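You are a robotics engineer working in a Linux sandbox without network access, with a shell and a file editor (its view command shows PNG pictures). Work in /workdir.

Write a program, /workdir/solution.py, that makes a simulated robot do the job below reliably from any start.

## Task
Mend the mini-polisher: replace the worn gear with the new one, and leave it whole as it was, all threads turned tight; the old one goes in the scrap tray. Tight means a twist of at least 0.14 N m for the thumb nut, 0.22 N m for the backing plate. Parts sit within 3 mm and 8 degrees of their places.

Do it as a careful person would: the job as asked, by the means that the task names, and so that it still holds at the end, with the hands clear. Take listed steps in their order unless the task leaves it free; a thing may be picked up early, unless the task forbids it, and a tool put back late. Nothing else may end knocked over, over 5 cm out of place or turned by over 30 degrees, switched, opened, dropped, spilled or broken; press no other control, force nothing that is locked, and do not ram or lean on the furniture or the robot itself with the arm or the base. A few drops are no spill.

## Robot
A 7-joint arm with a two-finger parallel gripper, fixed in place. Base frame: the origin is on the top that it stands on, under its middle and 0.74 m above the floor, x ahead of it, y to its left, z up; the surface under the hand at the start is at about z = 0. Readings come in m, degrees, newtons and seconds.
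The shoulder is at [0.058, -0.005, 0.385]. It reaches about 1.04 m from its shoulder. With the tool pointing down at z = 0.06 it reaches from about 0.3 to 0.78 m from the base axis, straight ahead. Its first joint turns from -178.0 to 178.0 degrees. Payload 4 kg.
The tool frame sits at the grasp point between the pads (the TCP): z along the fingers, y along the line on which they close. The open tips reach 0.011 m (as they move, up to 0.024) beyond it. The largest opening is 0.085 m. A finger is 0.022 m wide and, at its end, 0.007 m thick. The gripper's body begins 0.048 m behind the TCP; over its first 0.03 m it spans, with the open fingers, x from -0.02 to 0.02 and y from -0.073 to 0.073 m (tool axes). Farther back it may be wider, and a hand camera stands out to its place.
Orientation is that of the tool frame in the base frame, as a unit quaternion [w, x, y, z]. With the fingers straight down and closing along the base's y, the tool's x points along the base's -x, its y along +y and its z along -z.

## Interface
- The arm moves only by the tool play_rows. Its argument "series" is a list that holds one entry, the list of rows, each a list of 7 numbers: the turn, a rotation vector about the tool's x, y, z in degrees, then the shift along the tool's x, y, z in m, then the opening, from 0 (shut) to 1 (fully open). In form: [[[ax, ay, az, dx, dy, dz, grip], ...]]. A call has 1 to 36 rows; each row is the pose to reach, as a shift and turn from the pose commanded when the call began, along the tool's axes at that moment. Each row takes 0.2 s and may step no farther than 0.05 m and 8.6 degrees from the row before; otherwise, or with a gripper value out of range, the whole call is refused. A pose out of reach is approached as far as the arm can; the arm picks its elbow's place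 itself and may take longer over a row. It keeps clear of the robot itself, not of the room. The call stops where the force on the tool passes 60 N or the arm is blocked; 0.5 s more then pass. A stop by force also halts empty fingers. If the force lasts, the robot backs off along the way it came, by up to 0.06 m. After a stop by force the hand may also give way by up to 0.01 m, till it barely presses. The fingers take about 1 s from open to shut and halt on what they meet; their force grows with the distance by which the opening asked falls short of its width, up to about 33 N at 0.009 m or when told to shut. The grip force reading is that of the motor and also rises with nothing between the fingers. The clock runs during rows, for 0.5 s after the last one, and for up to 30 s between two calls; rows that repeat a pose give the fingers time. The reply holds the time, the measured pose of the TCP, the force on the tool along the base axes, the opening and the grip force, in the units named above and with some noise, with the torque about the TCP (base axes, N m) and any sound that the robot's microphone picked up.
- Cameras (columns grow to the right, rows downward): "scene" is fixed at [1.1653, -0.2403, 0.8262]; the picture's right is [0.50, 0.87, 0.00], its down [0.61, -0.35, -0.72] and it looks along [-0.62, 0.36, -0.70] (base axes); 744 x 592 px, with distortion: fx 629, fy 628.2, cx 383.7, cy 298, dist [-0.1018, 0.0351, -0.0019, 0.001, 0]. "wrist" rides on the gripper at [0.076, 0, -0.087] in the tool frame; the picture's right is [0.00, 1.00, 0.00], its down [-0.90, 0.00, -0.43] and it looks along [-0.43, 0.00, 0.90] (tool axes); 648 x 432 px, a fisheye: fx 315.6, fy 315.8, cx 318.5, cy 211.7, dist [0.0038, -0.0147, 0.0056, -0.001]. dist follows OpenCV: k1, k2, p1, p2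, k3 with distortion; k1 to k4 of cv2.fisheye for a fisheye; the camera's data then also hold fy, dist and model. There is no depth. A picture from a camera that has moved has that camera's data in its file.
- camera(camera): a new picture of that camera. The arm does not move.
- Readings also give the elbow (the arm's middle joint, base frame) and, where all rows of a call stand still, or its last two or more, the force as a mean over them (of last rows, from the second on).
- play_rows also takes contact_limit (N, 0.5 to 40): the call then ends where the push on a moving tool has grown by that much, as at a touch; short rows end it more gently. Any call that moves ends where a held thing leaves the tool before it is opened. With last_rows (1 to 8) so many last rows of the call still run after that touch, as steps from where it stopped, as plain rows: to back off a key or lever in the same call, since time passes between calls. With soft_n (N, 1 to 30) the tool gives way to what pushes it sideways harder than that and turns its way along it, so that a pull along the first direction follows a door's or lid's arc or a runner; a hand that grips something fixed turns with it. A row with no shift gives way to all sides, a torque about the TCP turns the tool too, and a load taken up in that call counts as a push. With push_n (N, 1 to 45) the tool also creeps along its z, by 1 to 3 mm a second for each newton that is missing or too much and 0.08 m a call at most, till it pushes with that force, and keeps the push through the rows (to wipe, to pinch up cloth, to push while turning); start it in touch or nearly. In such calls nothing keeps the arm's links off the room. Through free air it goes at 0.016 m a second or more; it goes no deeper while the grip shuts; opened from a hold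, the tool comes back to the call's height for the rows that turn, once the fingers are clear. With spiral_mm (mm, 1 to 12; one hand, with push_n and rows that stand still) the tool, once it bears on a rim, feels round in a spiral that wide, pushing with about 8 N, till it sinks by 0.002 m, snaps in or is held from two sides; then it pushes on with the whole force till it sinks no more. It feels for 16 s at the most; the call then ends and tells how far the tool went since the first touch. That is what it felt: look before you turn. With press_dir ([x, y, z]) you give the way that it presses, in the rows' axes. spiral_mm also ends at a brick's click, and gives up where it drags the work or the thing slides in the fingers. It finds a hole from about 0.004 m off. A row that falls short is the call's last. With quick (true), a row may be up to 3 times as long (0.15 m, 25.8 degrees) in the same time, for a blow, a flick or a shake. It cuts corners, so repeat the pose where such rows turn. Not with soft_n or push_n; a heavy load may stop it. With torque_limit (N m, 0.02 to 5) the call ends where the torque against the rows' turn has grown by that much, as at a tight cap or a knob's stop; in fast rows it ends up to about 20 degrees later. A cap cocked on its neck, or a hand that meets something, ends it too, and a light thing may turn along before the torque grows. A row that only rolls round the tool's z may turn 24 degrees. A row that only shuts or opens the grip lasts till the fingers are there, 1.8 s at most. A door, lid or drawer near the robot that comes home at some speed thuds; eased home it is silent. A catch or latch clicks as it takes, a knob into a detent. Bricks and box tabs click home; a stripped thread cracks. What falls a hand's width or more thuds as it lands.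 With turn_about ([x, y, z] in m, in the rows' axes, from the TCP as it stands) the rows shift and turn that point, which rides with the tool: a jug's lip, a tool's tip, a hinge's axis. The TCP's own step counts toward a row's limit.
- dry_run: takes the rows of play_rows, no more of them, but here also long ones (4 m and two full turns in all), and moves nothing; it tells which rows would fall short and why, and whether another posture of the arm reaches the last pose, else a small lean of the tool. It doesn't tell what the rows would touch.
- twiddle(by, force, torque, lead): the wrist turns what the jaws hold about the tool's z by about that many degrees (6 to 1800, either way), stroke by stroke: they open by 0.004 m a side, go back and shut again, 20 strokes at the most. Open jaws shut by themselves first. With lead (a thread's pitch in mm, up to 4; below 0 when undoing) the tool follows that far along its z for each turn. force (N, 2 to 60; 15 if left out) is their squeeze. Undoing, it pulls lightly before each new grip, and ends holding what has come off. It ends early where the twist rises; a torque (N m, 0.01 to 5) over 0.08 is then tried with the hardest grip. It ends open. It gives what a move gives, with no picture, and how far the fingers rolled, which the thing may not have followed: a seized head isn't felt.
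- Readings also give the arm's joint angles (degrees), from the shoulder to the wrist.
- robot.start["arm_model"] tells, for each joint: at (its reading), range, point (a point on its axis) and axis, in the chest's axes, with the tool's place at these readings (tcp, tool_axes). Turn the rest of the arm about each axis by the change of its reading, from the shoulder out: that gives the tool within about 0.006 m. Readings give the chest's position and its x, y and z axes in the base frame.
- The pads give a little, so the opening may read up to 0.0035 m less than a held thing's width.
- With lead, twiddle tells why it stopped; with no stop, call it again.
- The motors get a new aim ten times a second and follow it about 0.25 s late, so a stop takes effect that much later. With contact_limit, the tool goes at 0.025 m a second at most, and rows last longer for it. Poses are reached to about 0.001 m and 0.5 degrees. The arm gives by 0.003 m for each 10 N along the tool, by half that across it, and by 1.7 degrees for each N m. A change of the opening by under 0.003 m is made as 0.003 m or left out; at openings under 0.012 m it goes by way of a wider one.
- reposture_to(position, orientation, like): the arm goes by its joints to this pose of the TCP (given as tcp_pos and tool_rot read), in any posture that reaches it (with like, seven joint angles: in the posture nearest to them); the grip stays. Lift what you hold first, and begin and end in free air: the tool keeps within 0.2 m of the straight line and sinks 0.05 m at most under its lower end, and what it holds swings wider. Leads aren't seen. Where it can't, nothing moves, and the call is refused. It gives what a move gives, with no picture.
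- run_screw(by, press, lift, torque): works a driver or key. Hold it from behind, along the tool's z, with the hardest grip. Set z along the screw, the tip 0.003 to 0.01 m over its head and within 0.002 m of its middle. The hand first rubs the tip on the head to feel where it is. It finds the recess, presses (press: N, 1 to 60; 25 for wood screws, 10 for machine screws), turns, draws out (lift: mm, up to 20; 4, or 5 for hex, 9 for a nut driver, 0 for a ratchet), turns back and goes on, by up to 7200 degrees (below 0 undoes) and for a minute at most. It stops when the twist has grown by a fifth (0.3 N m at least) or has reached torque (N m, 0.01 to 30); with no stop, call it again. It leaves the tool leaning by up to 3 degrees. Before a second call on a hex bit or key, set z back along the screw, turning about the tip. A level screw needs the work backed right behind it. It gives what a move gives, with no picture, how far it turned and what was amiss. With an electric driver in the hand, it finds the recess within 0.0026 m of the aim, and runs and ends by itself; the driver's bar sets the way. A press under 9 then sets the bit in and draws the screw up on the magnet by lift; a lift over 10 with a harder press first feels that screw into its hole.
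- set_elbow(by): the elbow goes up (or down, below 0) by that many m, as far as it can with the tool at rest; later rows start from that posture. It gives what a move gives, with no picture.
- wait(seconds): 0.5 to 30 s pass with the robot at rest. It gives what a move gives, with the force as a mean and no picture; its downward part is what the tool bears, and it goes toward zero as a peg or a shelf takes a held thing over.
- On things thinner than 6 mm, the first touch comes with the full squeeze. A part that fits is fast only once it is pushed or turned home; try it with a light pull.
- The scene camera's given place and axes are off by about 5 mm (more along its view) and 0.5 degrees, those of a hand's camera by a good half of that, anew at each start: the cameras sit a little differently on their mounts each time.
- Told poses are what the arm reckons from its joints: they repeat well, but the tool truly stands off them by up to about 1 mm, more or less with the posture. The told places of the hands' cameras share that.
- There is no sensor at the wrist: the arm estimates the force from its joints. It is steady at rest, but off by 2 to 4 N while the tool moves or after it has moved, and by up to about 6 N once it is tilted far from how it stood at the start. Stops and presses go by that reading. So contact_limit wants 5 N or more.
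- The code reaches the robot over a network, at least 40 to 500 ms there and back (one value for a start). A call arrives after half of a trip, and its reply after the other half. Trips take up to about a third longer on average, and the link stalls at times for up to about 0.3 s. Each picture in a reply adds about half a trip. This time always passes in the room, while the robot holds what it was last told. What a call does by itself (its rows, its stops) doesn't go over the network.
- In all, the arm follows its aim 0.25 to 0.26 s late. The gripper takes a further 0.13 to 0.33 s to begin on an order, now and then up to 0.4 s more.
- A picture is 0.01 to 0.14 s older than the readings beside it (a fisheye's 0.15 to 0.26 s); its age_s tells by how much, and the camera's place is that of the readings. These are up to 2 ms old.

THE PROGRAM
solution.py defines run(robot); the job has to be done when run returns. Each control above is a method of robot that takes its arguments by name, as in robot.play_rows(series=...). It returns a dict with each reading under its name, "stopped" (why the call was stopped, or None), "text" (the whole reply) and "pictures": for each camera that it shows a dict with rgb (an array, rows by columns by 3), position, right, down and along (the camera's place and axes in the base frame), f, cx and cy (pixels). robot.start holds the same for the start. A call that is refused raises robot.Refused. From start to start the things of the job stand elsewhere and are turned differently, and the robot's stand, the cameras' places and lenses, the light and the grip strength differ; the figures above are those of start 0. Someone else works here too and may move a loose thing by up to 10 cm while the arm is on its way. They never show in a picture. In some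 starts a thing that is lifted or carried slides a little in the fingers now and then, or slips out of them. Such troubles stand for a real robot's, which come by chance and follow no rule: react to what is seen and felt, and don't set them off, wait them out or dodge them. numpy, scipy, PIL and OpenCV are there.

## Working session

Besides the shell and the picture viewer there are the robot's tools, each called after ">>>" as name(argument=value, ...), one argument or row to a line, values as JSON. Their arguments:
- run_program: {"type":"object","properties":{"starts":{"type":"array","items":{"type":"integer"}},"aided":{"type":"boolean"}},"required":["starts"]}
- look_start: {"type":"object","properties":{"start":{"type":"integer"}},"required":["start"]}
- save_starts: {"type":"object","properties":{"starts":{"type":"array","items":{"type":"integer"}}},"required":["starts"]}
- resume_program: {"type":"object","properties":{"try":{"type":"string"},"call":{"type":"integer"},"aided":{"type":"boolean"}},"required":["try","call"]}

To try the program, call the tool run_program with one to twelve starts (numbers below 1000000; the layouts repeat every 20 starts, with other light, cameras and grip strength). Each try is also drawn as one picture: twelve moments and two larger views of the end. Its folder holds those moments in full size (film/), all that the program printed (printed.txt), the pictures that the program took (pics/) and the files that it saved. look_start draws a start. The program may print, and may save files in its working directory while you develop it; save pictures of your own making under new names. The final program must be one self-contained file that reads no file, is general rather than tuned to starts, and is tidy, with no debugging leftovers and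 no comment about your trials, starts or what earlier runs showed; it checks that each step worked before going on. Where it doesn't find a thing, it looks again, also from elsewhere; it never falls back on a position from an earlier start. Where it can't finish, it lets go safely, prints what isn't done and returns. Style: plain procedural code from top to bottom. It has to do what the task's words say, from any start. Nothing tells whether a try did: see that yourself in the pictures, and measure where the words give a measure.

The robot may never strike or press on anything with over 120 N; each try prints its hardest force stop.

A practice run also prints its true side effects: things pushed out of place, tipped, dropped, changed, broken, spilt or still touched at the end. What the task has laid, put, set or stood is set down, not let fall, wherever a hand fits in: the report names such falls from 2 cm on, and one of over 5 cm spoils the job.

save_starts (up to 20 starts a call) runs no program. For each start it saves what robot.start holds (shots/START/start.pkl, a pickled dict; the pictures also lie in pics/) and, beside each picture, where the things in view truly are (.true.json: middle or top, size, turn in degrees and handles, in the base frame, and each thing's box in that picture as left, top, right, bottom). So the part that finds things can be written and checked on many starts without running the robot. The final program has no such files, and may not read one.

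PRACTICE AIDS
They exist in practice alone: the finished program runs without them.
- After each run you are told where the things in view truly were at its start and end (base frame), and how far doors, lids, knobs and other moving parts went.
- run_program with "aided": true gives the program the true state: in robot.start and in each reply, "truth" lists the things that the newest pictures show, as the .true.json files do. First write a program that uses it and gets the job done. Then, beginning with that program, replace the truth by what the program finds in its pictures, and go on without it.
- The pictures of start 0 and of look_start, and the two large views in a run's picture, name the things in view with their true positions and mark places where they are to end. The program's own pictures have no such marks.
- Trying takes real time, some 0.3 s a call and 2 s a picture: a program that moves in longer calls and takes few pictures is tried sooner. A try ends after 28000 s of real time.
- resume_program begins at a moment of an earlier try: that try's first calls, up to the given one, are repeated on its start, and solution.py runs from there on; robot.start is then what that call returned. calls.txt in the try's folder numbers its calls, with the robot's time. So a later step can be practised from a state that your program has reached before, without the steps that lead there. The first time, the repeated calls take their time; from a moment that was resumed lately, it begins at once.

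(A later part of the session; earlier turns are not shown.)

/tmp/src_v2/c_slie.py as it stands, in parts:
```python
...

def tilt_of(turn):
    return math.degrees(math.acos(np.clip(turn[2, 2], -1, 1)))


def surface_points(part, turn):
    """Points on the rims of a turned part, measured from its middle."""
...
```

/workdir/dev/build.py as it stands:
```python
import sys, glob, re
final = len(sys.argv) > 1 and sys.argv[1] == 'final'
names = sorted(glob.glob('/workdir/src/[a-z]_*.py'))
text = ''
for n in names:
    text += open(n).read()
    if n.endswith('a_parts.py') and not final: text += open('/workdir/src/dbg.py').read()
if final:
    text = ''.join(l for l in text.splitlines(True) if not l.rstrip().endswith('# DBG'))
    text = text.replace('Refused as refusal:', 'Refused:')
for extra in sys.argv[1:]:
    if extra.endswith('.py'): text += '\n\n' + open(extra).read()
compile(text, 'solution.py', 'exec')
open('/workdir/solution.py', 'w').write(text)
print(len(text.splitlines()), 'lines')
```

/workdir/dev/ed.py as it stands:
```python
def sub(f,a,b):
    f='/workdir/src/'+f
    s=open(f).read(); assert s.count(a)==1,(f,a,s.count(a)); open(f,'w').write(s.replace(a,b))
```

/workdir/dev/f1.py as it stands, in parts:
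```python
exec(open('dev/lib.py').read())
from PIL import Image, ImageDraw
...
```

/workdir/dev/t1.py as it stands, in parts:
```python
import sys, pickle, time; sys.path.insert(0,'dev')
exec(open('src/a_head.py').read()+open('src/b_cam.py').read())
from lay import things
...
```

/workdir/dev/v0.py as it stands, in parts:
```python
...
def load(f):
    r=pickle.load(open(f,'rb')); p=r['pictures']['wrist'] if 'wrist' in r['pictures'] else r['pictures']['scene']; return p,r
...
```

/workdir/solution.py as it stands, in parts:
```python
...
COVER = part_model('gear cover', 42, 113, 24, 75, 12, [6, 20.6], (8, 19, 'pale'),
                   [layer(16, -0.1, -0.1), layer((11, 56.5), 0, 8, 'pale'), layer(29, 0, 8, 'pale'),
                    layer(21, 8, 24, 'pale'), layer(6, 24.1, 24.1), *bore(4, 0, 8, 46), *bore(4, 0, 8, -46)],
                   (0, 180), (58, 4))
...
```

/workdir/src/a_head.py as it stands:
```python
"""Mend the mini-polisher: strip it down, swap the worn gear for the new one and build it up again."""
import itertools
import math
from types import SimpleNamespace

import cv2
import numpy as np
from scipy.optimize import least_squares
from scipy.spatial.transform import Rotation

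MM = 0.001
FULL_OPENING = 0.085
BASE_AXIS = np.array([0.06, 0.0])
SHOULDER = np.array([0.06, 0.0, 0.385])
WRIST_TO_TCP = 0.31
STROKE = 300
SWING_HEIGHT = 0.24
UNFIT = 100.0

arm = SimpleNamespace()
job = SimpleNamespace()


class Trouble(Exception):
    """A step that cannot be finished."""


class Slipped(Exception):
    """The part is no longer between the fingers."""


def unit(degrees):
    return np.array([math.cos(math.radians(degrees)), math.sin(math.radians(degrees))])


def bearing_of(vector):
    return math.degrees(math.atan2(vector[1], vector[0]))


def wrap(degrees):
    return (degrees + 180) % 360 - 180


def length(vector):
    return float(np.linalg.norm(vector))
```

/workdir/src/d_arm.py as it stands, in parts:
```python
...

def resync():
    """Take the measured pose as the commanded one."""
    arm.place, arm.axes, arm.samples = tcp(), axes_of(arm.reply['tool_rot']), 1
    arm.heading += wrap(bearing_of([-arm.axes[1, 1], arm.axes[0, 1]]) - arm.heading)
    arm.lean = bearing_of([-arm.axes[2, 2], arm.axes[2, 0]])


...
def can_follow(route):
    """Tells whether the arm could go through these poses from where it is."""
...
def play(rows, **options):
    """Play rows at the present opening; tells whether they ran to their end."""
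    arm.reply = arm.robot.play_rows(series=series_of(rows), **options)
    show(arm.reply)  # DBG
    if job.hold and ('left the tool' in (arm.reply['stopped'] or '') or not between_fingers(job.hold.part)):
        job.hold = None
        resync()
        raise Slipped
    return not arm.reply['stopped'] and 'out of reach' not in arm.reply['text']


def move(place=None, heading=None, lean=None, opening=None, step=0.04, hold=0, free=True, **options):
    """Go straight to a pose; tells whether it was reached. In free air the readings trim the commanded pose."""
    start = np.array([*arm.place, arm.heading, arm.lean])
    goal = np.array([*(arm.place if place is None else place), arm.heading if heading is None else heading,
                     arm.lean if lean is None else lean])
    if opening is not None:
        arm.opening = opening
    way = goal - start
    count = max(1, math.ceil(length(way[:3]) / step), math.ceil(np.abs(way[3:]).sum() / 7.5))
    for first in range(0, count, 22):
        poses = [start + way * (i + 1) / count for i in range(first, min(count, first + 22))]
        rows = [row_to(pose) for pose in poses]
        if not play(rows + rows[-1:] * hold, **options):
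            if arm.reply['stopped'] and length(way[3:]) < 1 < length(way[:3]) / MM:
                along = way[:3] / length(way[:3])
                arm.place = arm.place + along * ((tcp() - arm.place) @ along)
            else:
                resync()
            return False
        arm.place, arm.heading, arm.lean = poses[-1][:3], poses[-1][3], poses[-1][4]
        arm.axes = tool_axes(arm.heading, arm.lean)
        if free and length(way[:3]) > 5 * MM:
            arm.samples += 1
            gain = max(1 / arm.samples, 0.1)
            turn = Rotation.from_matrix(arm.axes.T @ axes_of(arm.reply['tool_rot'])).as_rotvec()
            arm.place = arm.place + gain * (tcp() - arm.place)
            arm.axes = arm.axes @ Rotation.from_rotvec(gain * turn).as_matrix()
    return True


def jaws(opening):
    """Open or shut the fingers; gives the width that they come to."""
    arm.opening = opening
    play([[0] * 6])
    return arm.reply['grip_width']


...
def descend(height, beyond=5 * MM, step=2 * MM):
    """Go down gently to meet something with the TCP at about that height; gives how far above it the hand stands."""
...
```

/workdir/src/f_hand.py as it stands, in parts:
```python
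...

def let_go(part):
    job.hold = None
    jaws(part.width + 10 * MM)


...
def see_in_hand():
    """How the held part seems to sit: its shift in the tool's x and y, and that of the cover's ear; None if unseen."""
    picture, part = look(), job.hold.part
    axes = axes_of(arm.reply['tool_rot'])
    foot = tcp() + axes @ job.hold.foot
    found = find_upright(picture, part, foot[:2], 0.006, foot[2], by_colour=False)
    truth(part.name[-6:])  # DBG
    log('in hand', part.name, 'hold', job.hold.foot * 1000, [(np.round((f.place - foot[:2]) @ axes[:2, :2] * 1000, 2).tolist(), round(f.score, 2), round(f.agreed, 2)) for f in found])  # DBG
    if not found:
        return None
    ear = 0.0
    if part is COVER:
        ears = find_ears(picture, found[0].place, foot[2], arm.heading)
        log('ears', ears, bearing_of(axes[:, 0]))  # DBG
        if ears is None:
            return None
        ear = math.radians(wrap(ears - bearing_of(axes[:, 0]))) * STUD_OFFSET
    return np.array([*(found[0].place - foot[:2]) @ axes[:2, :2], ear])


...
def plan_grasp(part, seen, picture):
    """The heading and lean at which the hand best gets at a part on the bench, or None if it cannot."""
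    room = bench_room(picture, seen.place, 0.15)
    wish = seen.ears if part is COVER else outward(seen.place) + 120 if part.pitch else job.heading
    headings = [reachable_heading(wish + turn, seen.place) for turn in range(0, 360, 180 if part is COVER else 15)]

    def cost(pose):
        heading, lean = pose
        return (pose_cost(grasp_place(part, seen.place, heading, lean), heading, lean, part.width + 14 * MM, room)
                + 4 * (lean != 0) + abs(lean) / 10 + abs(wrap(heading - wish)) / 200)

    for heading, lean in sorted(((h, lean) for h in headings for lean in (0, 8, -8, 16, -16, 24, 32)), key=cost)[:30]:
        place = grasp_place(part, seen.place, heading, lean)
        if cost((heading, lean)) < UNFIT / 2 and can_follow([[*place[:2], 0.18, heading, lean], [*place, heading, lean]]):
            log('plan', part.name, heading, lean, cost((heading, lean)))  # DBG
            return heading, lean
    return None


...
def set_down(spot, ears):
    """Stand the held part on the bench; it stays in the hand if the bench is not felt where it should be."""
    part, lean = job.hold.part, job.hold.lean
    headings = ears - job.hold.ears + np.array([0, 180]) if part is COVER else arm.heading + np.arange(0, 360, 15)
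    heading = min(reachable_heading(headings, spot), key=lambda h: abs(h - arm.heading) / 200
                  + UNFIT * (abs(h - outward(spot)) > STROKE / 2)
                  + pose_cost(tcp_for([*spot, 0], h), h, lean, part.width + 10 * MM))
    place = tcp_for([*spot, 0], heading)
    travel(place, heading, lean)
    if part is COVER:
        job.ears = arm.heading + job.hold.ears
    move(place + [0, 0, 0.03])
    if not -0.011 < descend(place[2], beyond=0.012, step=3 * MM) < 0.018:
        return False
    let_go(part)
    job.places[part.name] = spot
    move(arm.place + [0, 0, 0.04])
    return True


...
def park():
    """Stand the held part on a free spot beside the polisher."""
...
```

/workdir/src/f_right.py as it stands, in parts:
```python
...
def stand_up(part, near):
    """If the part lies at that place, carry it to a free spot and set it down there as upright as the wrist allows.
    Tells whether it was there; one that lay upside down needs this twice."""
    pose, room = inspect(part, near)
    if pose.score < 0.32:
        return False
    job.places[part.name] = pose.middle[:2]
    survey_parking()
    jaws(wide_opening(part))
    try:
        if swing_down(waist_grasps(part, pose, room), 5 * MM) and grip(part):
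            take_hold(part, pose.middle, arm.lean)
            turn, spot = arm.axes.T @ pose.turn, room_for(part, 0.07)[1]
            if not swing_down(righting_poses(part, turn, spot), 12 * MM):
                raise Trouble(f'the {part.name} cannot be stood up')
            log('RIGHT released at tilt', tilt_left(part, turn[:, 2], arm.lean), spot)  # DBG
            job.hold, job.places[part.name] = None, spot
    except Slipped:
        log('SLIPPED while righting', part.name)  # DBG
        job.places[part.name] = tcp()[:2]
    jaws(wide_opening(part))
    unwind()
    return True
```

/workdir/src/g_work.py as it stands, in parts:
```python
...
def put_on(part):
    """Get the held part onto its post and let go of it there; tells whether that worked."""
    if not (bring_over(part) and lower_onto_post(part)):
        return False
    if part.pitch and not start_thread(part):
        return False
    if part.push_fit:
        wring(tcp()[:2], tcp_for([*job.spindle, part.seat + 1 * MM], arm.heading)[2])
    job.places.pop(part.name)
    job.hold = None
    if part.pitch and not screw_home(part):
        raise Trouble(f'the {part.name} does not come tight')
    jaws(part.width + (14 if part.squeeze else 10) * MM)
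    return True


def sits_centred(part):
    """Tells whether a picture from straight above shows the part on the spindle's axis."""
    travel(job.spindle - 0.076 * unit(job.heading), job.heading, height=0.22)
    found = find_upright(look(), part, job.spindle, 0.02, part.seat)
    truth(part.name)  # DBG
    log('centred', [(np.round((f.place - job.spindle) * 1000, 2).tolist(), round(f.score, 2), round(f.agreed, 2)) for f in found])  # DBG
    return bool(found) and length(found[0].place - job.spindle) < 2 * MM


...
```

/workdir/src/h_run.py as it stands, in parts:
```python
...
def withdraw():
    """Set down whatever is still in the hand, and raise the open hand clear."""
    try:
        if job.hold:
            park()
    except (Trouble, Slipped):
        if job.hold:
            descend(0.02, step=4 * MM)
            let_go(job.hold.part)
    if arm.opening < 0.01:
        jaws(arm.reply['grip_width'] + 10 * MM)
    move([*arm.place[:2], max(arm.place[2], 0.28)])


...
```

View /tmp/cov.png

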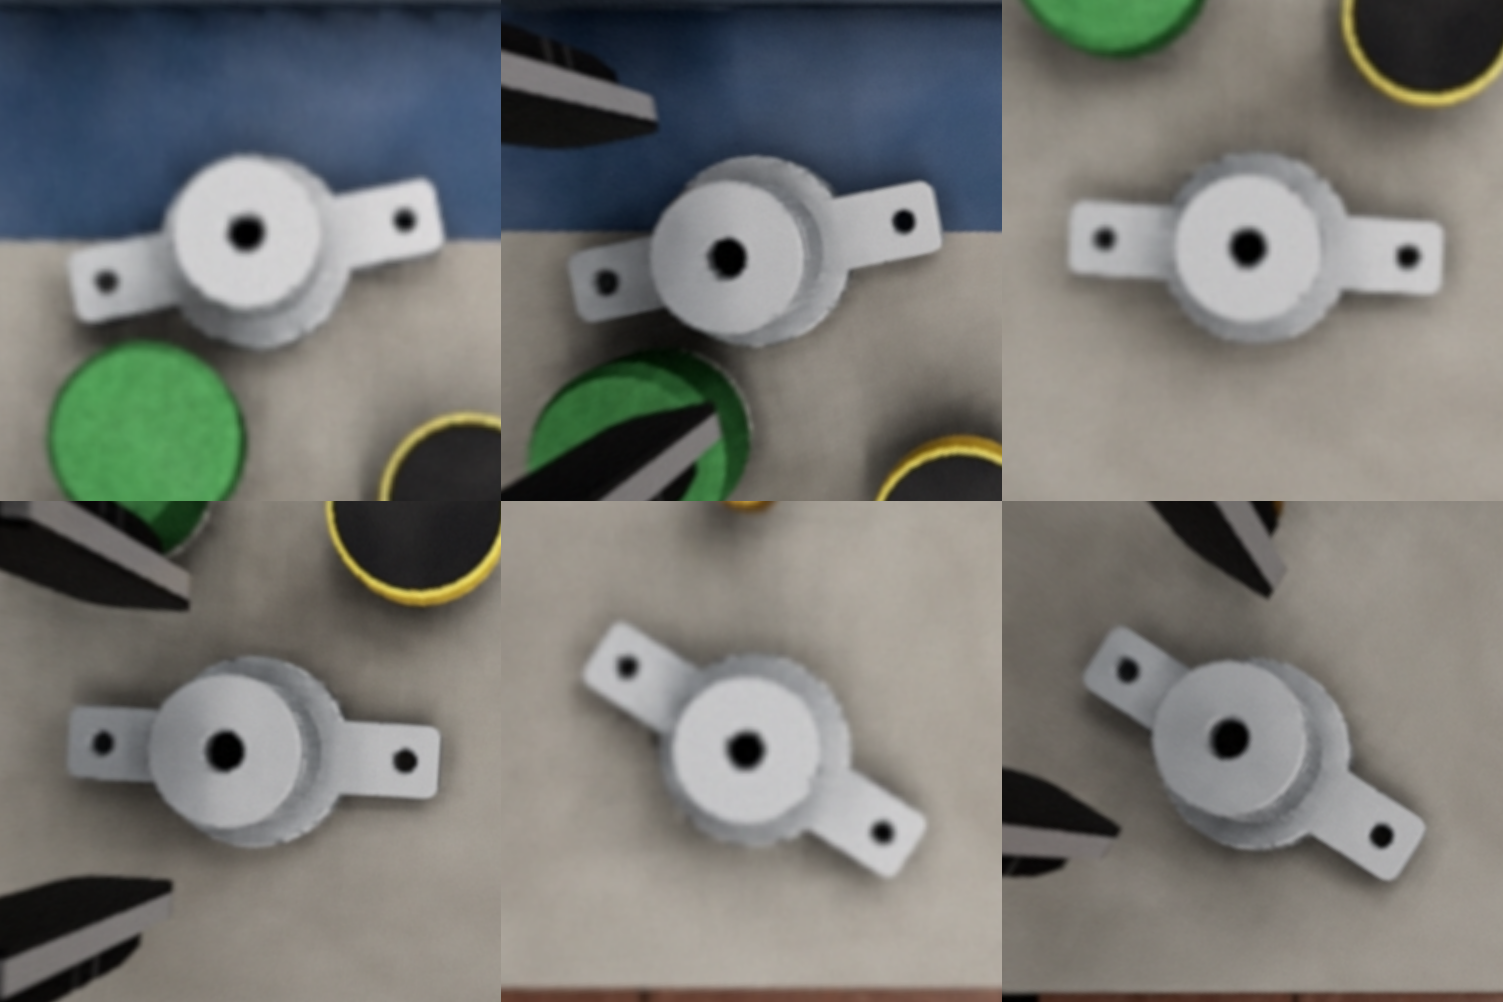

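```bash
cd /workdir && for d in runs/037_start* runs/038_start*; do echo -n "$d "; grep -B1 "^centred" $d/log.txt | tr '\n' ' ' | cut -c1-200; grep "^calib" $d/log.txt | tail -1 | cut -c1-45; done; cat src/dbg.py
```

```text
runs/037_start40 calib 8 [ 0.4903  0.1402 -0.0147] [ 1.9814  1
runs/037_start41    T foam pad [0.39, 0.24, 0.153] yaw -14.0 tilt 0 [0.142, 0.164] centred [([-0.67, -0.26], 0.76, 0.88)] 
calib 8 [ 0.3911  0.2399 -0.1796] [ 0.0798 -1
runs/037_start42    T foam pad [0.39, 0.29, 0.153] yaw 0.0 tilt 0 [0.142, 0.164] centred [([-0.99, -0.34], 0.74, 0.96)] 
calib 7 [0.3894 0.2892 0.1886] [ 1.5071  1.76
runs/037_start43    T foam pad [0.49, 0.19, 0.153] yaw 0.0 tilt 0 [0.142, 0.164] centred [([-0.28, -0.01], 0.71, 0.98)] 
calib 7 [0.4904 0.1905 0.185 ] [-0.8502  1.51
runs/037_start45    T foam pad [0.189, -0.491, 0.153] yaw -103.0 tilt 0 [0.142, 0.164] centred [([-1.18, -0.49], 0.78, 0.92)] 
calib 8 [  0.1899  -0.4902 -89.9284] [ -0.227
runs/037_start46    T foam pad [0.14, -0.441, 0.153] yaw 159.0 tilt 0 [0.142, 0.164] centred [([-0.36, -0.12], 0.78, 0.96)] 
calib 8 [  0.14    -0.4404 -89.9628] [ 2.6832
runs/037_start48    T foam pad [0.339, 0.29, 0.153] yaw -13.0 tilt 0 [0.142, 0.164] centred [([-1.33, -0.45], 0.71, 0.9)] 
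calib 6 [ 0.3401  0.2899 -0.2429] [-0.5161 -0
runs/037_start49    T foam pad [0.389, 0.189, 0.153] yaw 79.0 tilt 0 [0.142, 0.164] centred [([-1.45, -1.24], 0.7, 0.92)] 
calib 8 [ 0.39    0.1902 -0.0117] [ 3.9224  1
runs/037_start51    T foam pad [0.439, 0.29, 0.153] yaw 76.0 tilt 0 [0.142, 0.164] centred [([-1.31, -0.01], 0.74, 0.94)] 
calib 8 [ 0.4402  0.2898 -0.0353] [ 0.861   0
runs/037_start54    T foam pad [0.445, -0.036, 0.153] yaw -90.0 tilt 0 [0.142, 0.164] centred [([-0.72, 0.1], 0.71, 0.85)] 
calib 7 [ 4.45400e-01 -3.55000e-02 -4.48569e+
runs/037_start58    T foam pad [0.489, 0.24, 0.153] yaw 60.0 tilt 0 [0.142, 0.164] centred [([-0.71, -0.44], 0.74, 0.92)] 
calib 8 [ 0.4898  0.2397 -0.0227] [-0.1854 -0
runs/037_start59    T foam pad [0.389, 0.24, 0.153] yaw 0.0 tilt 0 [0.142, 0.164] centred [([-1.35, -0.25], 0.8, 0.96)] 
calib 8 [0.3903 0.2403 0.0793] [ 0.7977 -2.53
runs/038_start40    T foam pad [0.489, 0.141, 0.153] yaw 0.0 tilt 0 [0.142, 0.164] centred [([-1.57, 0.56], 0.73, 0.94)] 
calib 8 [ 0.4903  0.1403 -0.0538] [ 1.5821  1
runs/038_start44    T foam pad [0.489, 0.09, 0.153] yaw 0.0 tilt 0 [0.142, 0.164] centred [([-0.86, -0.36], 0.75, 0.88)] 
calib 8 [0.4904 0.0903 0.0716] [ 0.8003 -0.03
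runs/038_start47    T foam pad [0.389, 0.19, 0.153] yaw 76.0 tilt 0 [0.142, 0.164] centred [([-1.5, -0.15], 0.72, 0.94)] 
calib 8 [0.3905 0.19   0.0874] [ 0.9673  0.97
runs/038_start50    T foam pad [0.44, 0.189, 0.153] yaw -14.0 tilt 0 [0.142, 0.164] centred [([-0.3, -0.62], 0.7, 0.94)] 
calib 8 [0.4403 0.1906 0.0605] [ 0.821  -0.13
runs/038_start52    T foam pad [0.389, 0.29, 0.153] yaw 0.0 tilt 0 [0.142, 0.164] centred [([-1.47, -0.63], 0.75, 0.79)] 
calib 7 [0.3899 0.2906 0.0957] [ 0.6545  1.17
runs/038_start53    T foam pad [0.388, 0.289, 0.153] yaw 0.0 tilt 0 [0.142, 0.164] centred [([-2.02, -0.26], 0.73, 0.85)] --    T foam pad [0.389, 0.289, 0.153] yaw -90.0 tilt 0 [0.142, 0.164] centred [([-1.06, -0.44]
calib 8 [0.3902 0.291  0.0324] [ 0.329  -0.38
runs/038_start55    T foam pad [0.49, 0.291, 0.153] yaw -14.0 tilt 0 [0.142, 0.164] centred [([-0.98, 0.25], 0.75, 0.94)] 
calib 7 [0.4898 0.2912 0.1616] [ 2.7407  0.19
runs/038_start56    T foam pad [0.44, 0.09, 0.153] yaw 1.0 tilt 0 [0.142, 0.164] centred [([-0.2, -0.28], 0.74, 0.9)] 
calib 8 [0.4403 0.0898 0.0408] [-1.5895 -1.89
runs/038_start57    T foam pad [0.409, -0.212, 0.153] yaw -58.0 tilt 0 [0.142, 0.164] centred [([-0.98, 0.25], 0.79, 0.9)] 
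calib 8 [  0.4105  -0.2127 -44.9551] [-0.4984
runs/038_start60    T foam pad [0.49, 0.14, 0.153] yaw 0.0 tilt 0 [0.142, 0.164] centred [([-0.39, -0.25], 0.75, 0.92)] 
calib 8 [0.4901 0.1402 0.1054] [-1.0544 -1.24
runs/038_start63    T foam pad [0.49, 0.191, 0.153] yaw 65.0 tilt 0 [0.142, 0.164] centred [([2.29, -0.05], 0.75, 0.42)] --    T foam pad [0.491, 0.19, 0.153] yaw 140.0 tilt 0 [0.142, 0.164] centred [([0.05, 0.0], 0.7
calib 7 [0.4905 0.1903 0.3056] [ 2.5000e-03  
runs/038_start65    T foam pad [0.19, -0.489, 0.153] yaw 71.0 tilt 0 [0.142, 0.164] centred [([0.04, 1.92], 0.75, 0.88)] 
calib 7 [  0.1904  -0.4906 -90.0156] [-2.0798
import pickle, time as _time
from PIL import Image
LOG = open('log.txt', 'a')
DBG = SimpleNamespace(n=0, t0=_time.process_time())
def log(*a):
    print(*[np.round(x, 4) if isinstance(x, (np.ndarray, float, np.floating)) else x for x in a], file=LOG); LOG.flush()
def show(r):
    import sys
    f = sys._getframe(2); names = []
    while f and len(names) < 3 and f.f_code.co_name != 'run':
        names.append(f.f_code.co_name); f = f.f_back
    DBG.n += 1
    R = axes_of(r['tool_rot'])
    log('#%d' % DBG.n, '<'.join(names), 't', r['clock'], 'p', r['tcp_pos'], 'a %.1f' % math.degrees(math.atan2(R[0,1], -R[1,1])), 'F', r.get('mean force', r['force']), 'Tz', r['wrist_torque'][2], 'w', r['grip_width'], 'gf', r['grip_force'], 'J', [round(r['joint angles'][i]) for i in (0, 2, 6)], (r['stopped'] or '')[:110])
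    extra=[l for l in r['text'].split('\n') if not l.startswith(('clock','tcp_pos','tool_rot','force:','wrist_torque','grip_width','grip_force','joint angles','elbow','chest','joints allow','mean force','stopped in row'))]
    if extra: log('    |', ' / '.join(extra)[:400])
def keep(r, cam):
    import sys
    DBG.n += 1
    name = '%04d_%s' % (DBG.n, sys._getframe(2).f_code.co_name)
    pickle.dump(dict(picture=r['pictures'][cam], truth=r.get('truth'), mount=job.mount.copy(), reply={k: v for k, v in arm.reply.items() if k not in ('pictures', 'truth')}, part=getattr(DBG, 'part', None), job={k: v for k, v in vars(job).items() if k in ('spindle', 'heading')}), open(name + '.pkl', 'wb'))
    DBG.truth = r.get('truth') or []
    log('#%d' % DBG.n, 'PIC', name, cam)
def truth(name):
    for t in getattr(DBG, 'truth', []):
        if name in t['name']: log('   T', t['name'], t.get('centre', t.get('top')), 'yaw', t['yaw'], 'tilt', t.get('tilt'), t.get('foot_top_z'))


def dump(index):
    pickle.dump(dict(n=DBG.n, job={k: v for k, v in vars(job).items() if k != 'hold'}, arm={k: v for k, v in vars(arm).items() if k not in ('robot', 'reply')}), open('state%02d.pk' % index, 'wb'))
```

```bash
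cd /workdir && python3 - <<'E'
import pickle,glob
for f in sorted(glob.glob('runs/038_start60/*.pkl')):
    d=pickle.load(open(f,'rb'))
    t=[(x['name'],x['centre'][2],x['foot_top_z'],x.get('tilt')) for x in (d['truth'] or []) if x['name'] in('foam pad','backing plate')]
    n=int(f.split('/')[-1][:4])
    if n<60 or n>560: print(f.split('/')[-1],d['reply']['clock'],t)
E
grep -A8 "===== take off the foam" runs/038_start60/log.txt | cut -c1-200; grep -A60 "===== fit the foam" runs/038_start60/log.txt | cut -c1-200 | tail -42; ls runs/038_start60 | grep -v pkl; cat runs/038_start60/printed.txt
```

```text
0004_locate_polisher.pkl 6.5 [('foam pad', 0.154, [0.143, 0.165], 0), ('backing plate', 0.13, [0.119, 0.142], 0)]
0007_survey.pkl 9.5 [('foam pad', 0.154, [0.143, 0.165], 0), ('backing plate', 0.13, [0.119, 0.142], 0)]
0011_survey.pkl 13.4 [('foam pad', 0.154, [0.143, 0.165], 0), ('backing plate', 0.13, [0.119, 0.142], 0)]
0015_survey.pkl 17.2 [('foam pad', 0.154, [0.143, 0.165], 0), ('backing plate', 0.13, [0.119, 0.142], 0)]
0019_survey.pkl 23.6 [('foam pad', 0.154, [0.143, 0.165], 0), ('backing plate', 0.13, [0.119, 0.142], 0)]
0024_look_at.pkl 29.7 [('foam pad', 0.154, [0.143, 0.165], 0), ('backing plate', 0.13, [0.119, 0.142], 0)]
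0027_look_at.pkl 33.5 [('foam pad', 0.154, [0.143, 0.165], 0), ('backing plate', 0.13, [0.119, 0.142], 0)]
0030_look_at.pkl 39.4 [('foam pad', 0.154, [0.143, 0.165], 0), ('backing plate', 0.13, [0.119, 0.142], 0)]
0032_survey.pkl 40.9 [('foam pad', 0.154, [0.143, 0.165], 0), ('backing plate', 0.13, [0.119, 0.142], 0)]
0036_look_at.pkl 47.0 [('foam pad', 0.154, [0.143, 0.165], 0), ('backing plate', 0.13, [0.119, 0.142], 0)]
0040_look_at.pkl 52.8 [('foam pad', 0.154, [0.143, 0.165], 0), ('backing plate', 0.13, [0.119, 0.142], 0)]
0056_look_at.pkl 78.4 [('foam pad', 0.011, [0.0, 0.022], 0), ('backing plate', 0.13, [0.119, 0.142], 0)]
0561_see_in_hand.pkl 1059.7 [('foam pad', 0.011, [0.0, 0.022], 0), ('backing plate', 0.012, [0.0, 0.023], 0)]
0584_look_at.pkl 1092.1 [('foam pad', 0.011, [0.0, 0.022], 0), ('backing plate', 0.012, [0.0, 0.023], 0)]
0589_grip_upright.pkl 1096.7 [('foam pad', 0.011, [0.0, 0.022], 0), ('backing plate', 0.012, [0.0, 0.023], 0)]
0594_see_in_hand.pkl 1102.4 [('foam pad', 0.011, [0.0, 0.022], 0), ('backing plate', 0.012, [0.0, 0.023], 0)]
0599_see_in_hand.pkl 1109.8 [('foam pad', 0.011, [0.0, 0.022], 0), ('backing plate', 0.012, [0.0, 0.023], 0)]
0610_look_at.pkl 1124.8 [('foam pad', 0.011, [0.0, 0.022], 0), ('backing plate', 0.012, [0.0, 0.023], 0)]
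0616_grip_upright.pkl 1131.4 [('foam pad', 0.011, [0.0, 0.022], 0), ('backing plate', 0.012, [0.0, 0.023], 0)]
0621_see_in_hand.pkl 1137.0 [('foam pad', 0.011, [0.0, 0.022], 0), ('backing plate', 0.012, [0.0, 0.023], 0)]
0626_see_in_hand.pkl 1142.8 [('foam pad', 0.011, [0.0, 0.022], 0), ('backing plate', 0.148, [0.137, 0.16], 0)]
0656_look_at.pkl 1221.1 [('foam pad', 0.011, [0.0, 0.022], 0), ('backing plate', 0.13, [0.119, 0.142], 0)]
0661_grip_upright.pkl 1225.4 [('foam pad', 0.011, [0.0, 0.022], 0), ('backing plate', 0.13, [0.119, 0.142], 0)]
0678_sits_centred.pkl 1245.8 [('foam pad', 0.153, [0.142, 0.164], 0), ('backing plate', 0.13, [0.119, 0.142], 0)]
0681_run.pkl 1248.1 [('foam pad', 0.153, [0.142, 0.164], 0), ('backing plate', 0.13, [0.119, 0.142], 0)]
===== take off the foam pad
#41 roll<travel<take_off t 54.8 p [0.5609, -0.1008, 0.2801] a 0.3 F [0.4, -0.7, 0.5] Tz -0.11 w 0.0851 gf 0.0 J [-35, -41, -10] 
#42 move<travel<take_off t 57.6 p [0.4912, 0.14, 0.2023] a 0.1 F [0.4, 0.7, 0.6] Tz 0.08 w 0.0704 gf 0.0 J [-6, -38, -45] 
#43 move<take_off<remove t 59.1 p [0.4906, 0.1402, 0.1928] a 0.1 F [0.7, 0.4, -0.2] Tz 0.07 w 0.0704 gf 0.0 J [-6, -37, -46] 
#44 move<descend<take_off t 61.0 p [0.4904, 0.1398, 0.1687] a 0.1 F [-0.2, 0.9, -0.6] Tz 0.02 w 0.0704 gf 0.0 J [-5, -35, -47] 
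#45 jaws<grip<take_off t 62.4 p [0.4906, 0.1404, 0.1702] a 0.1 F [-0.63, 0.64, 1.1] Tz -0.04 w 0.0435 gf 3.6 J [-5, -35, -47] 
#46 move<take_off<remove t 63.4 p [0.4899, 0.1407, 0.1831] a 0.1 F [0.3, 0.8, -1.0] Tz -0.1 w 0.0435 gf 3.0 J [-5, -36, -46] 
park foam pad [ 0.4906 -0.0397] 0.03
#47 move<travel<set_down t 65.2 p [0.4912, -0.0396, 0.1838] a 0.1 F [-0.9, 1.2, 0.6] Tz 0.04 w 0.0435 gf 3.5 J [-31, -38, -25] 
rivals []
dry [ 0.4903 -0.0391  0.0263  0.1054  0.    ] every row is in reach
plan foam pad 0.1054 0 0.6667
#658 move<travel<grip_upright t 1222.9 p [0.4908, -0.039, 0.18] a 0.3 F [-0.6, 0.9, -0.4] Tz -0.01 w 0.0701 gf 0.0 J [-2, 4, 9] 
#659 move<grip_upright<pick_up t 1224.3 p [0.4905, -0.039, 0.0655] a 0.3 F [0.0, 0.6, -0.7] Tz -0.08 w 0.0701 gf 0.0 J [-4, 2, 10] 
#661 PIC 0661_grip_upright wrist
   T foam pad [0.49, -0.039, 0.011] yaw 0.0 tilt 0 [0.0, 0.022]
spot foam pad [([0.4913, -0.0393], 0.94, 0.96)]
rivals []
#662 move<grip_upright<pick_up t 1226.5 p [0.4914, -0.0399, 0.05] a 0.3 F [-1.0, 1.8, -0.7] Tz 0.11 w 0.0701 gf 0.0 J [-4, 2, 10] 
#663 move<descend<grip_upright t 1228.3 p [0.4917, -0.0395, 0.0255] a 0.3 F [-1.1, 0.7, -0.1] Tz 0.13 w 0.0701 gf 0.0 J [-4, 2, 10] 
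#664 jaws<grip<grip_upright t 1229.7 p [0.4918, -0.0395, 0.0271] a 0.3 F [-0.88, 0.83, 0.44] Tz 0.01 w 0.0432 gf 3.2 J [-5, 2, 10] 
#665 move<travel<bring_over t 1231.3 p [0.4911, -0.0393, 0.1831] a 0.3 F [-0.7, 0.8, -0.5] Tz 0.01 w 0.0432 gf 2.9 J [-3, 3, 9] 
#666 move<travel<bring_over t 1232.9 p [0.4901, 0.1399, 0.1827] a 0.2 F [-1.6, -0.4, 0.0] Tz -0.01 w 0.0432 gf 3.4 J [21, 4, -14] 
#667 move<bring_over<put_on t 1233.7 p [0.4905, 0.1401, 0.1754] a 0.3 F [-0.9, 0.3, -0.6] Tz 0.08 w 0.0432 gf 3.0 J [20, 4, -14] 
#668 move<lower_onto_post<put_on t 1234.5 p [0.4904, 0.1399, 0.1723] a 0.2 F [-0.3, 1.5, 0.1] Tz 0.12 w 0.0432 gf 3.2 J [20, 4, -14] 
#669 move<descend<lower_onto_post t 1236.3 p [0.4908, 0.1399, 0.169] a 0.2 F [0.3, 1.5, 0.6] Tz 0.14 w 0.0432 gf 3.0 J [20, 4, -14] stopped in row 5: the force on the tool changed by as much as was as
lowered foam pad 0 -0.6
#670 jaws<put_on<install t 1237.7 p [0.4908, 0.1399, 0.169] a 0.2 F [0.01, 1.45, 0.59] Tz 0.14 w 0.0701 gf 0.1 J [20, 4, -14] 
#671 move<travel<feel_on_post t 1238.5 p [0.4904, 0.1396, 0.2032] a 0.3 F [-0.9, 0.5, -1.2] Tz -0.12 w 0.0701 gf 0.1 J [21, 4, -14] 
#672 move<travel<feel_on_post t 1240.1 p [0.4899, 0.1402, 0.2027] a 0.2 F [-1.1, 0.9, -1.1] Tz -0.07 w 0.0141 gf 0.0 J [21, 4, -14] 
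#673 move<feel_on_post<install t 1241.4 p [0.4899, 0.1403, 0.1938] a 0.2 F [-1.3, 2.52, -0.64] Tz 0.11 w 0.0141 gf 0.0 J [21, 4, -14] 
#674 move<descend<feel_on_post t 1242.8 p [0.4903, 0.1403, 0.1881] a 0.2 F [-1.1, 1.5, 0.8] Tz 0.05 w 0.0141 gf 0.1 J [21, 4, -14] stopped in row 3: the force on the tool changed by as much as was ask
feel foam pad -0.7597
foot foam pad -0.7597
#675 move<travel<sits_centred t 1243.6 p [0.4898, 0.1396, 0.22] a 0.1 F [-1.4, -0.1, -0.2] Tz -0.15 w 0.0141 gf 0.2 J [21, 4, -15] 
#676 move<travel<sits_centred t 1244.6 p [0.4141, 0.1402, 0.2206] a 0.2 F [-1.4, 1.1, 0.4] Tz 0.07 w 0.0141 gf 0.1 J [25, 4, -19] 
#678 PIC 0678_sits_centred wrist
   T foam pad [0.49, 0.14, 0.153] yaw 0.0 tilt 0 [0.142, 0.164]
centred [([-0.39, -0.25], 0.75, 0.92)]
#679 move<withdraw t 1247.0 p [0.4142, 0.1403, 0.2797] a 0.2 F [-0.2, 1.0, -0.6] Tz -0.11 w 0.0141 gf 0.0 J [25, 4, -20] 
#681 PIC 0681_run scene
   T gear cover [0.49, 0.14, 0.087] yaw 0.0 tilt 0 [0.075, 0.099]
   T grease seal [0.491, 0.14, 0.103] yaw -17.0 tilt 0 [0.099, 0.107]
   T dust collar [0.49, 0.14, 0.113] yaw 0.0 tilt 0 [0.107, 0.119]
   T foam pad [0.49, 0.14, 0.153] yaw 0.0 tilt 0 [0.142, 0.164]
   T thumb nut [0.49, 0.094, 0.096] yaw -142.0 tilt 0 [0.083, 0.109]
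   T thumb nut [0.49, 0.186, 0.096] yaw -80.0 tilt 0 [0.083, 0.109]
   T backing plate [0.49, 0.14, 0.13] yaw 110.0 tilt 0 [0.119, 0.142]
   T worn gear [0.835, 0.207, 0.015] yaw 14.0 tilt 0 [0.004, 0.026]
   T scrap tray [0.855, 0.21, 0.004] yaw 0.0 tilt None None
   T leaflet [0.586, 0.409, 0.133] yaw 2.0 tilt 0 [0.0, 0.265]
calls.txt
film
film.png
log.txt
pics
printed.txt
solution.py
state00.pk
state01.pk
state02.pk
state03.pk
state04.pk
state05.pk
state06.pk
state07.pk
state08.pk
state09.pk
state10.pk
state11.pk
state12.pk
state13.pk
state14.pk
state15.pk
state16.pk
state17.pk
state18.pk
The new gear is in, the polisher is whole and tight, and the worn gear is in the scrap tray.
```

```bash
cd /workdir && cp -r src /tmp/src_v3 && python3 - <<'E'
exec(open('/workdir/dev/ed.py').read())
sub('d_arm.py', '''        job.hold = None
        resync()
        raise Slipped
''', '''        resync()
        end_hold()
        raise Slipped
''')
sub('f_hand.py', '''def let_go(part):
    job.hold = None
    jaws(part.width + 10 * MM)
''', '''def end_hold():
    """Note that the part is no longer carried; the cover's ears go on pointing as they last did in the hand."""
    if job.hold.part is COVER:
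        job.ears = arm.heading + job.hold.ears
    job.hold = None


def let_go():
    width = job.hold.part.width
    end_hold()
    jaws(width + 10 * MM)
''')
sub('f_hand.py', '''    if part is COVER:
        job.ears = arm.heading + job.hold.ears
    move(place + [0, 0, 0.03])
''', '''    move(place + [0, 0, 0.03])
''')
sub('f_hand.py', '''        return False
    let_go(part)
''', '''        return False
    let_go()
''')
sub('f_hand.py', '''            let_go(part)
''', '''            let_go()
''')
sub('g_work.py', '''        let_go(part)
''', '''        let_go()
''')
sub('g_work.py', '''    job.places.pop(part.name)
    job.hold = None
''', '''    job.places.pop(part.name)
    end_hold()
''')
sub('g_work.py', "length(found[0].place - job.spindle) < 2 * MM", "length(found[0].place - job.spindle) < 2.3 * MM")
sub('f_right.py', '''            job.hold, job.places[part.name] = None, spot
''', '''            end_hold()
            job.places[part.name] = spot
''')
sub('h_run.py', '''    try:
        if job.hold:
            park()
    except (Trouble, Slipped):
        if job.hold:
            descend(0.02, step=4 * MM)
            let_go(job.hold.part)
''', '''    if job.hold:
        with suppress(Trouble, Slipped, arm.robot.Refused):
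            park()
    if job.hold:
        with suppress(Slipped):
            descend(0.02, step=4 * MM)
            let_go()
''')
sub('a_head.py', '''import math
''', '''import math
from contextlib import suppress
''')
sub('f_hand.py', '''        if cost((heading, lean)) < UNFIT / 2 and can_follow([[*place[:2], 0.18, heading, lean], [*place, heading, lean]]):
''', '''        route = [[*place[:2], 0.18, heading, lean], [*place, heading, lean]]
        if cost((heading, lean)) < UNFIT / 2 and can_follow(route):
''')
E
grep -n "let_go\|job.hold = \|job.hold, " src/*.py; python3 dev/build.py final; awk 'length>120{print FILENAME": "FNR": "length}' solution.py
python3 - <<'E'
import ast,builtins,collections
src=open('/workdir/solution.py').read(); t=ast.parse(src)
loads=collections.Counter(n.id for n in ast.walk(t) if isinstance(n,ast.Name) and isinstance(n.ctx,ast.Load))
top=set()
for n in t.body:
    if isinstance(n,(ast.FunctionDef,ast.ClassDef)): top.add(n.name)
    elif isinstance(n,ast.Assign):
        for x in n.targets:
            top|={m.id for m in ast.walk(x) if isinstance(m,ast.Name)}
    elif isinstance(n,(ast.Import,ast.ImportFrom)): top|={(a.asname or a.name) for a in n.names}
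print('unused top',[n for n in top if not loads[n]])
for f in t.body:
    if isinstance(f,ast.FunctionDef):
        st={n.id for n in ast.walk(f) if isinstance(n,ast.Name) and isinstance(n.ctx,ast.Store)}|{a.arg for n in ast.walk(f) if isinstance(n,ast.arguments) for a in n.args+([n.kwarg] if n.kwarg else [])}|{n.name for n in ast.walk(f) if isinstance(n,(ast.FunctionDef,ast.ExceptHandler)) and n is not f and n.name}
        ld={n.id for n in ast.walk(f) if isinstance(n,ast.Name) and isinstance(n.ctx,ast.Load)}
        if st-ld-{'_'}: print(f.name,'unused',st-ld-{'_'})
        und=ld-st-top-set(dir(builtins))
        if und: print(f.name,'UNDEFINED',und)
attrs=collections.Counter((n.attr) for n in ast.walk(t) if isinstance(n,ast.Attribute) and isinstance(n.ctx,ast.Load))
kw={k.arg for n in ast.walk(t) if isinstance(n,ast.Call) and getattr(n.func,'id','')=='SimpleNamespace' for k in n.keywords}
print('unused fields',[k for k in kw if not attrs[k]])
E
grep -n "#" solution.py
```

```text
src/f_hand.py:5:    job.hold = SimpleNamespace(part=part, foot=(foot - tcp()) @ arm.axes * [1, 0, 1], lean=upright_lean,
src/f_hand.py:13:    job.hold = None
src/f_hand.py:16:def let_go():
src/f_hand.py:182:    let_go()
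src/f_hand.py:244:            let_go()
src/g_work.py:74:        let_go()
src/h_run.py:64:            let_go()
src/h_run.py:71:    job.mount, job.hold, job.places, job.stack_top = np.zeros(6), None, {}, PAD.seat + PAD.height
1464 lines
unused top ['run', 'tilt_of']
unused fields []
105:# The polisher as blocks: from, to (toward its tail), half width, height.
110:# ---------------------------------------------------------------- cameras
221:# ---------------------------------------------------------------- finding things in pictures
371:# ---------------------------------------------------------------- finding parts that have fallen over
435:        grain -= grain[outline].mean() * outline  # so that one straight edge cannot pass for a long shape
479:# ---------------------------------------------------------------- arm
670:# ---------------------------------------------------------------- room for the hand
786:# ---------------------------------------------------------------- holding, picking up and setting down
1026:# ---------------------------------------------------------------- standing up a part that has fallen over
1140:# ---------------------------------------------------------------- work on the polisher
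1383:# ---------------------------------------------------------------- the job
```

```bash
cd /workdir && python3 - <<'E'
exec(open('/workdir/dev/ed.py').read())
body='''def tilt_of(turn):
    return math.degrees(math.acos(np.clip(turn[2, 2], -1, 1)))


'''
sub('c_slie.py', body, '')
open('src/dbg.py','a').write(body)
open('dev/lib.py','a').write(body)
E
python3 dev/build.py final; python3 - <<'E'
import re
L=open('/workdir/solution.py').read().split('\n')
for i,l in enumerate(L):
    if re.match(r'(def|class) ',l) or l.startswith('# -----'):
        prev=[x=='' for x in L[i-3:i]]
        if not (prev==[False,True,True] or (L[i-2].startswith('# ---') and L[i-1]=='')): print(i+1,l,prev)
    if l!=l.rstrip(): print('trail',i+1)
print(repr(L[-3:]))
E
grep -n -i "dbg\|log(\|truth\|pickle\|open(" solution.py; python3 -c "import solution"; cp solution.py /tmp/final_v1.py
```

```text
1460 lines
782 # ---------------------------------------------------------------- holding, picking up and setting down [False, False, False]
1136 # ---------------------------------------------------------------- work on the polisher [False, False, False]
["        print('The new gear is in, the polisher is whole and tight, and the worn gear is in the scrap tray.')", '    withdraw()', '']
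335:    edges = cv2.morphologyEx(np.log(view + 40), cv2.MORPH_GRADIENT, np.ones((3, 3))).max(2) > 0.11
```

```bash
cd /workdir && printf '\n\n' >> src/e_plan.py && printf '\n\n' >> src/f_right.py && python3 dev/build.py final && sed -n '778,788p;1134,1144p' solution.py && cp solution.py /tmp/final_v1.py
```

```text
1464 lines
        spare = np.minimum(spare, np.min(at_ears, 1) - 0.012)
    merit = 20 * np.minimum(spare, wanted) - np.linalg.norm(places - job.spindle, axis=2)
    index, row, column = np.unravel_index(np.argmax(merit), merit.shape)
    return float(spare[index][row, column]), places[row, column], directions[index]


# ---------------------------------------------------------------- holding, picking up and setting down

def take_hold(part, foot, upright_lean=0.0):
    """Note how the part sits in the hand: where its foot is, and the lean of the tool at which it stands upright."""
    job.hold = SimpleNamespace(part=part, foot=(foot - tcp()) @ arm.axes * [1, 0, 1], lean=upright_lean,
        job.places[part.name] = tcp()[:2]
    jaws(wide_opening(part))
    unwind()
    return True


# ---------------------------------------------------------------- work on the polisher

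def working_heading(part, post, undoing):
    if part.pitch:
        return outward(post) + (-STROKE if undoing else STROKE) / 2
```

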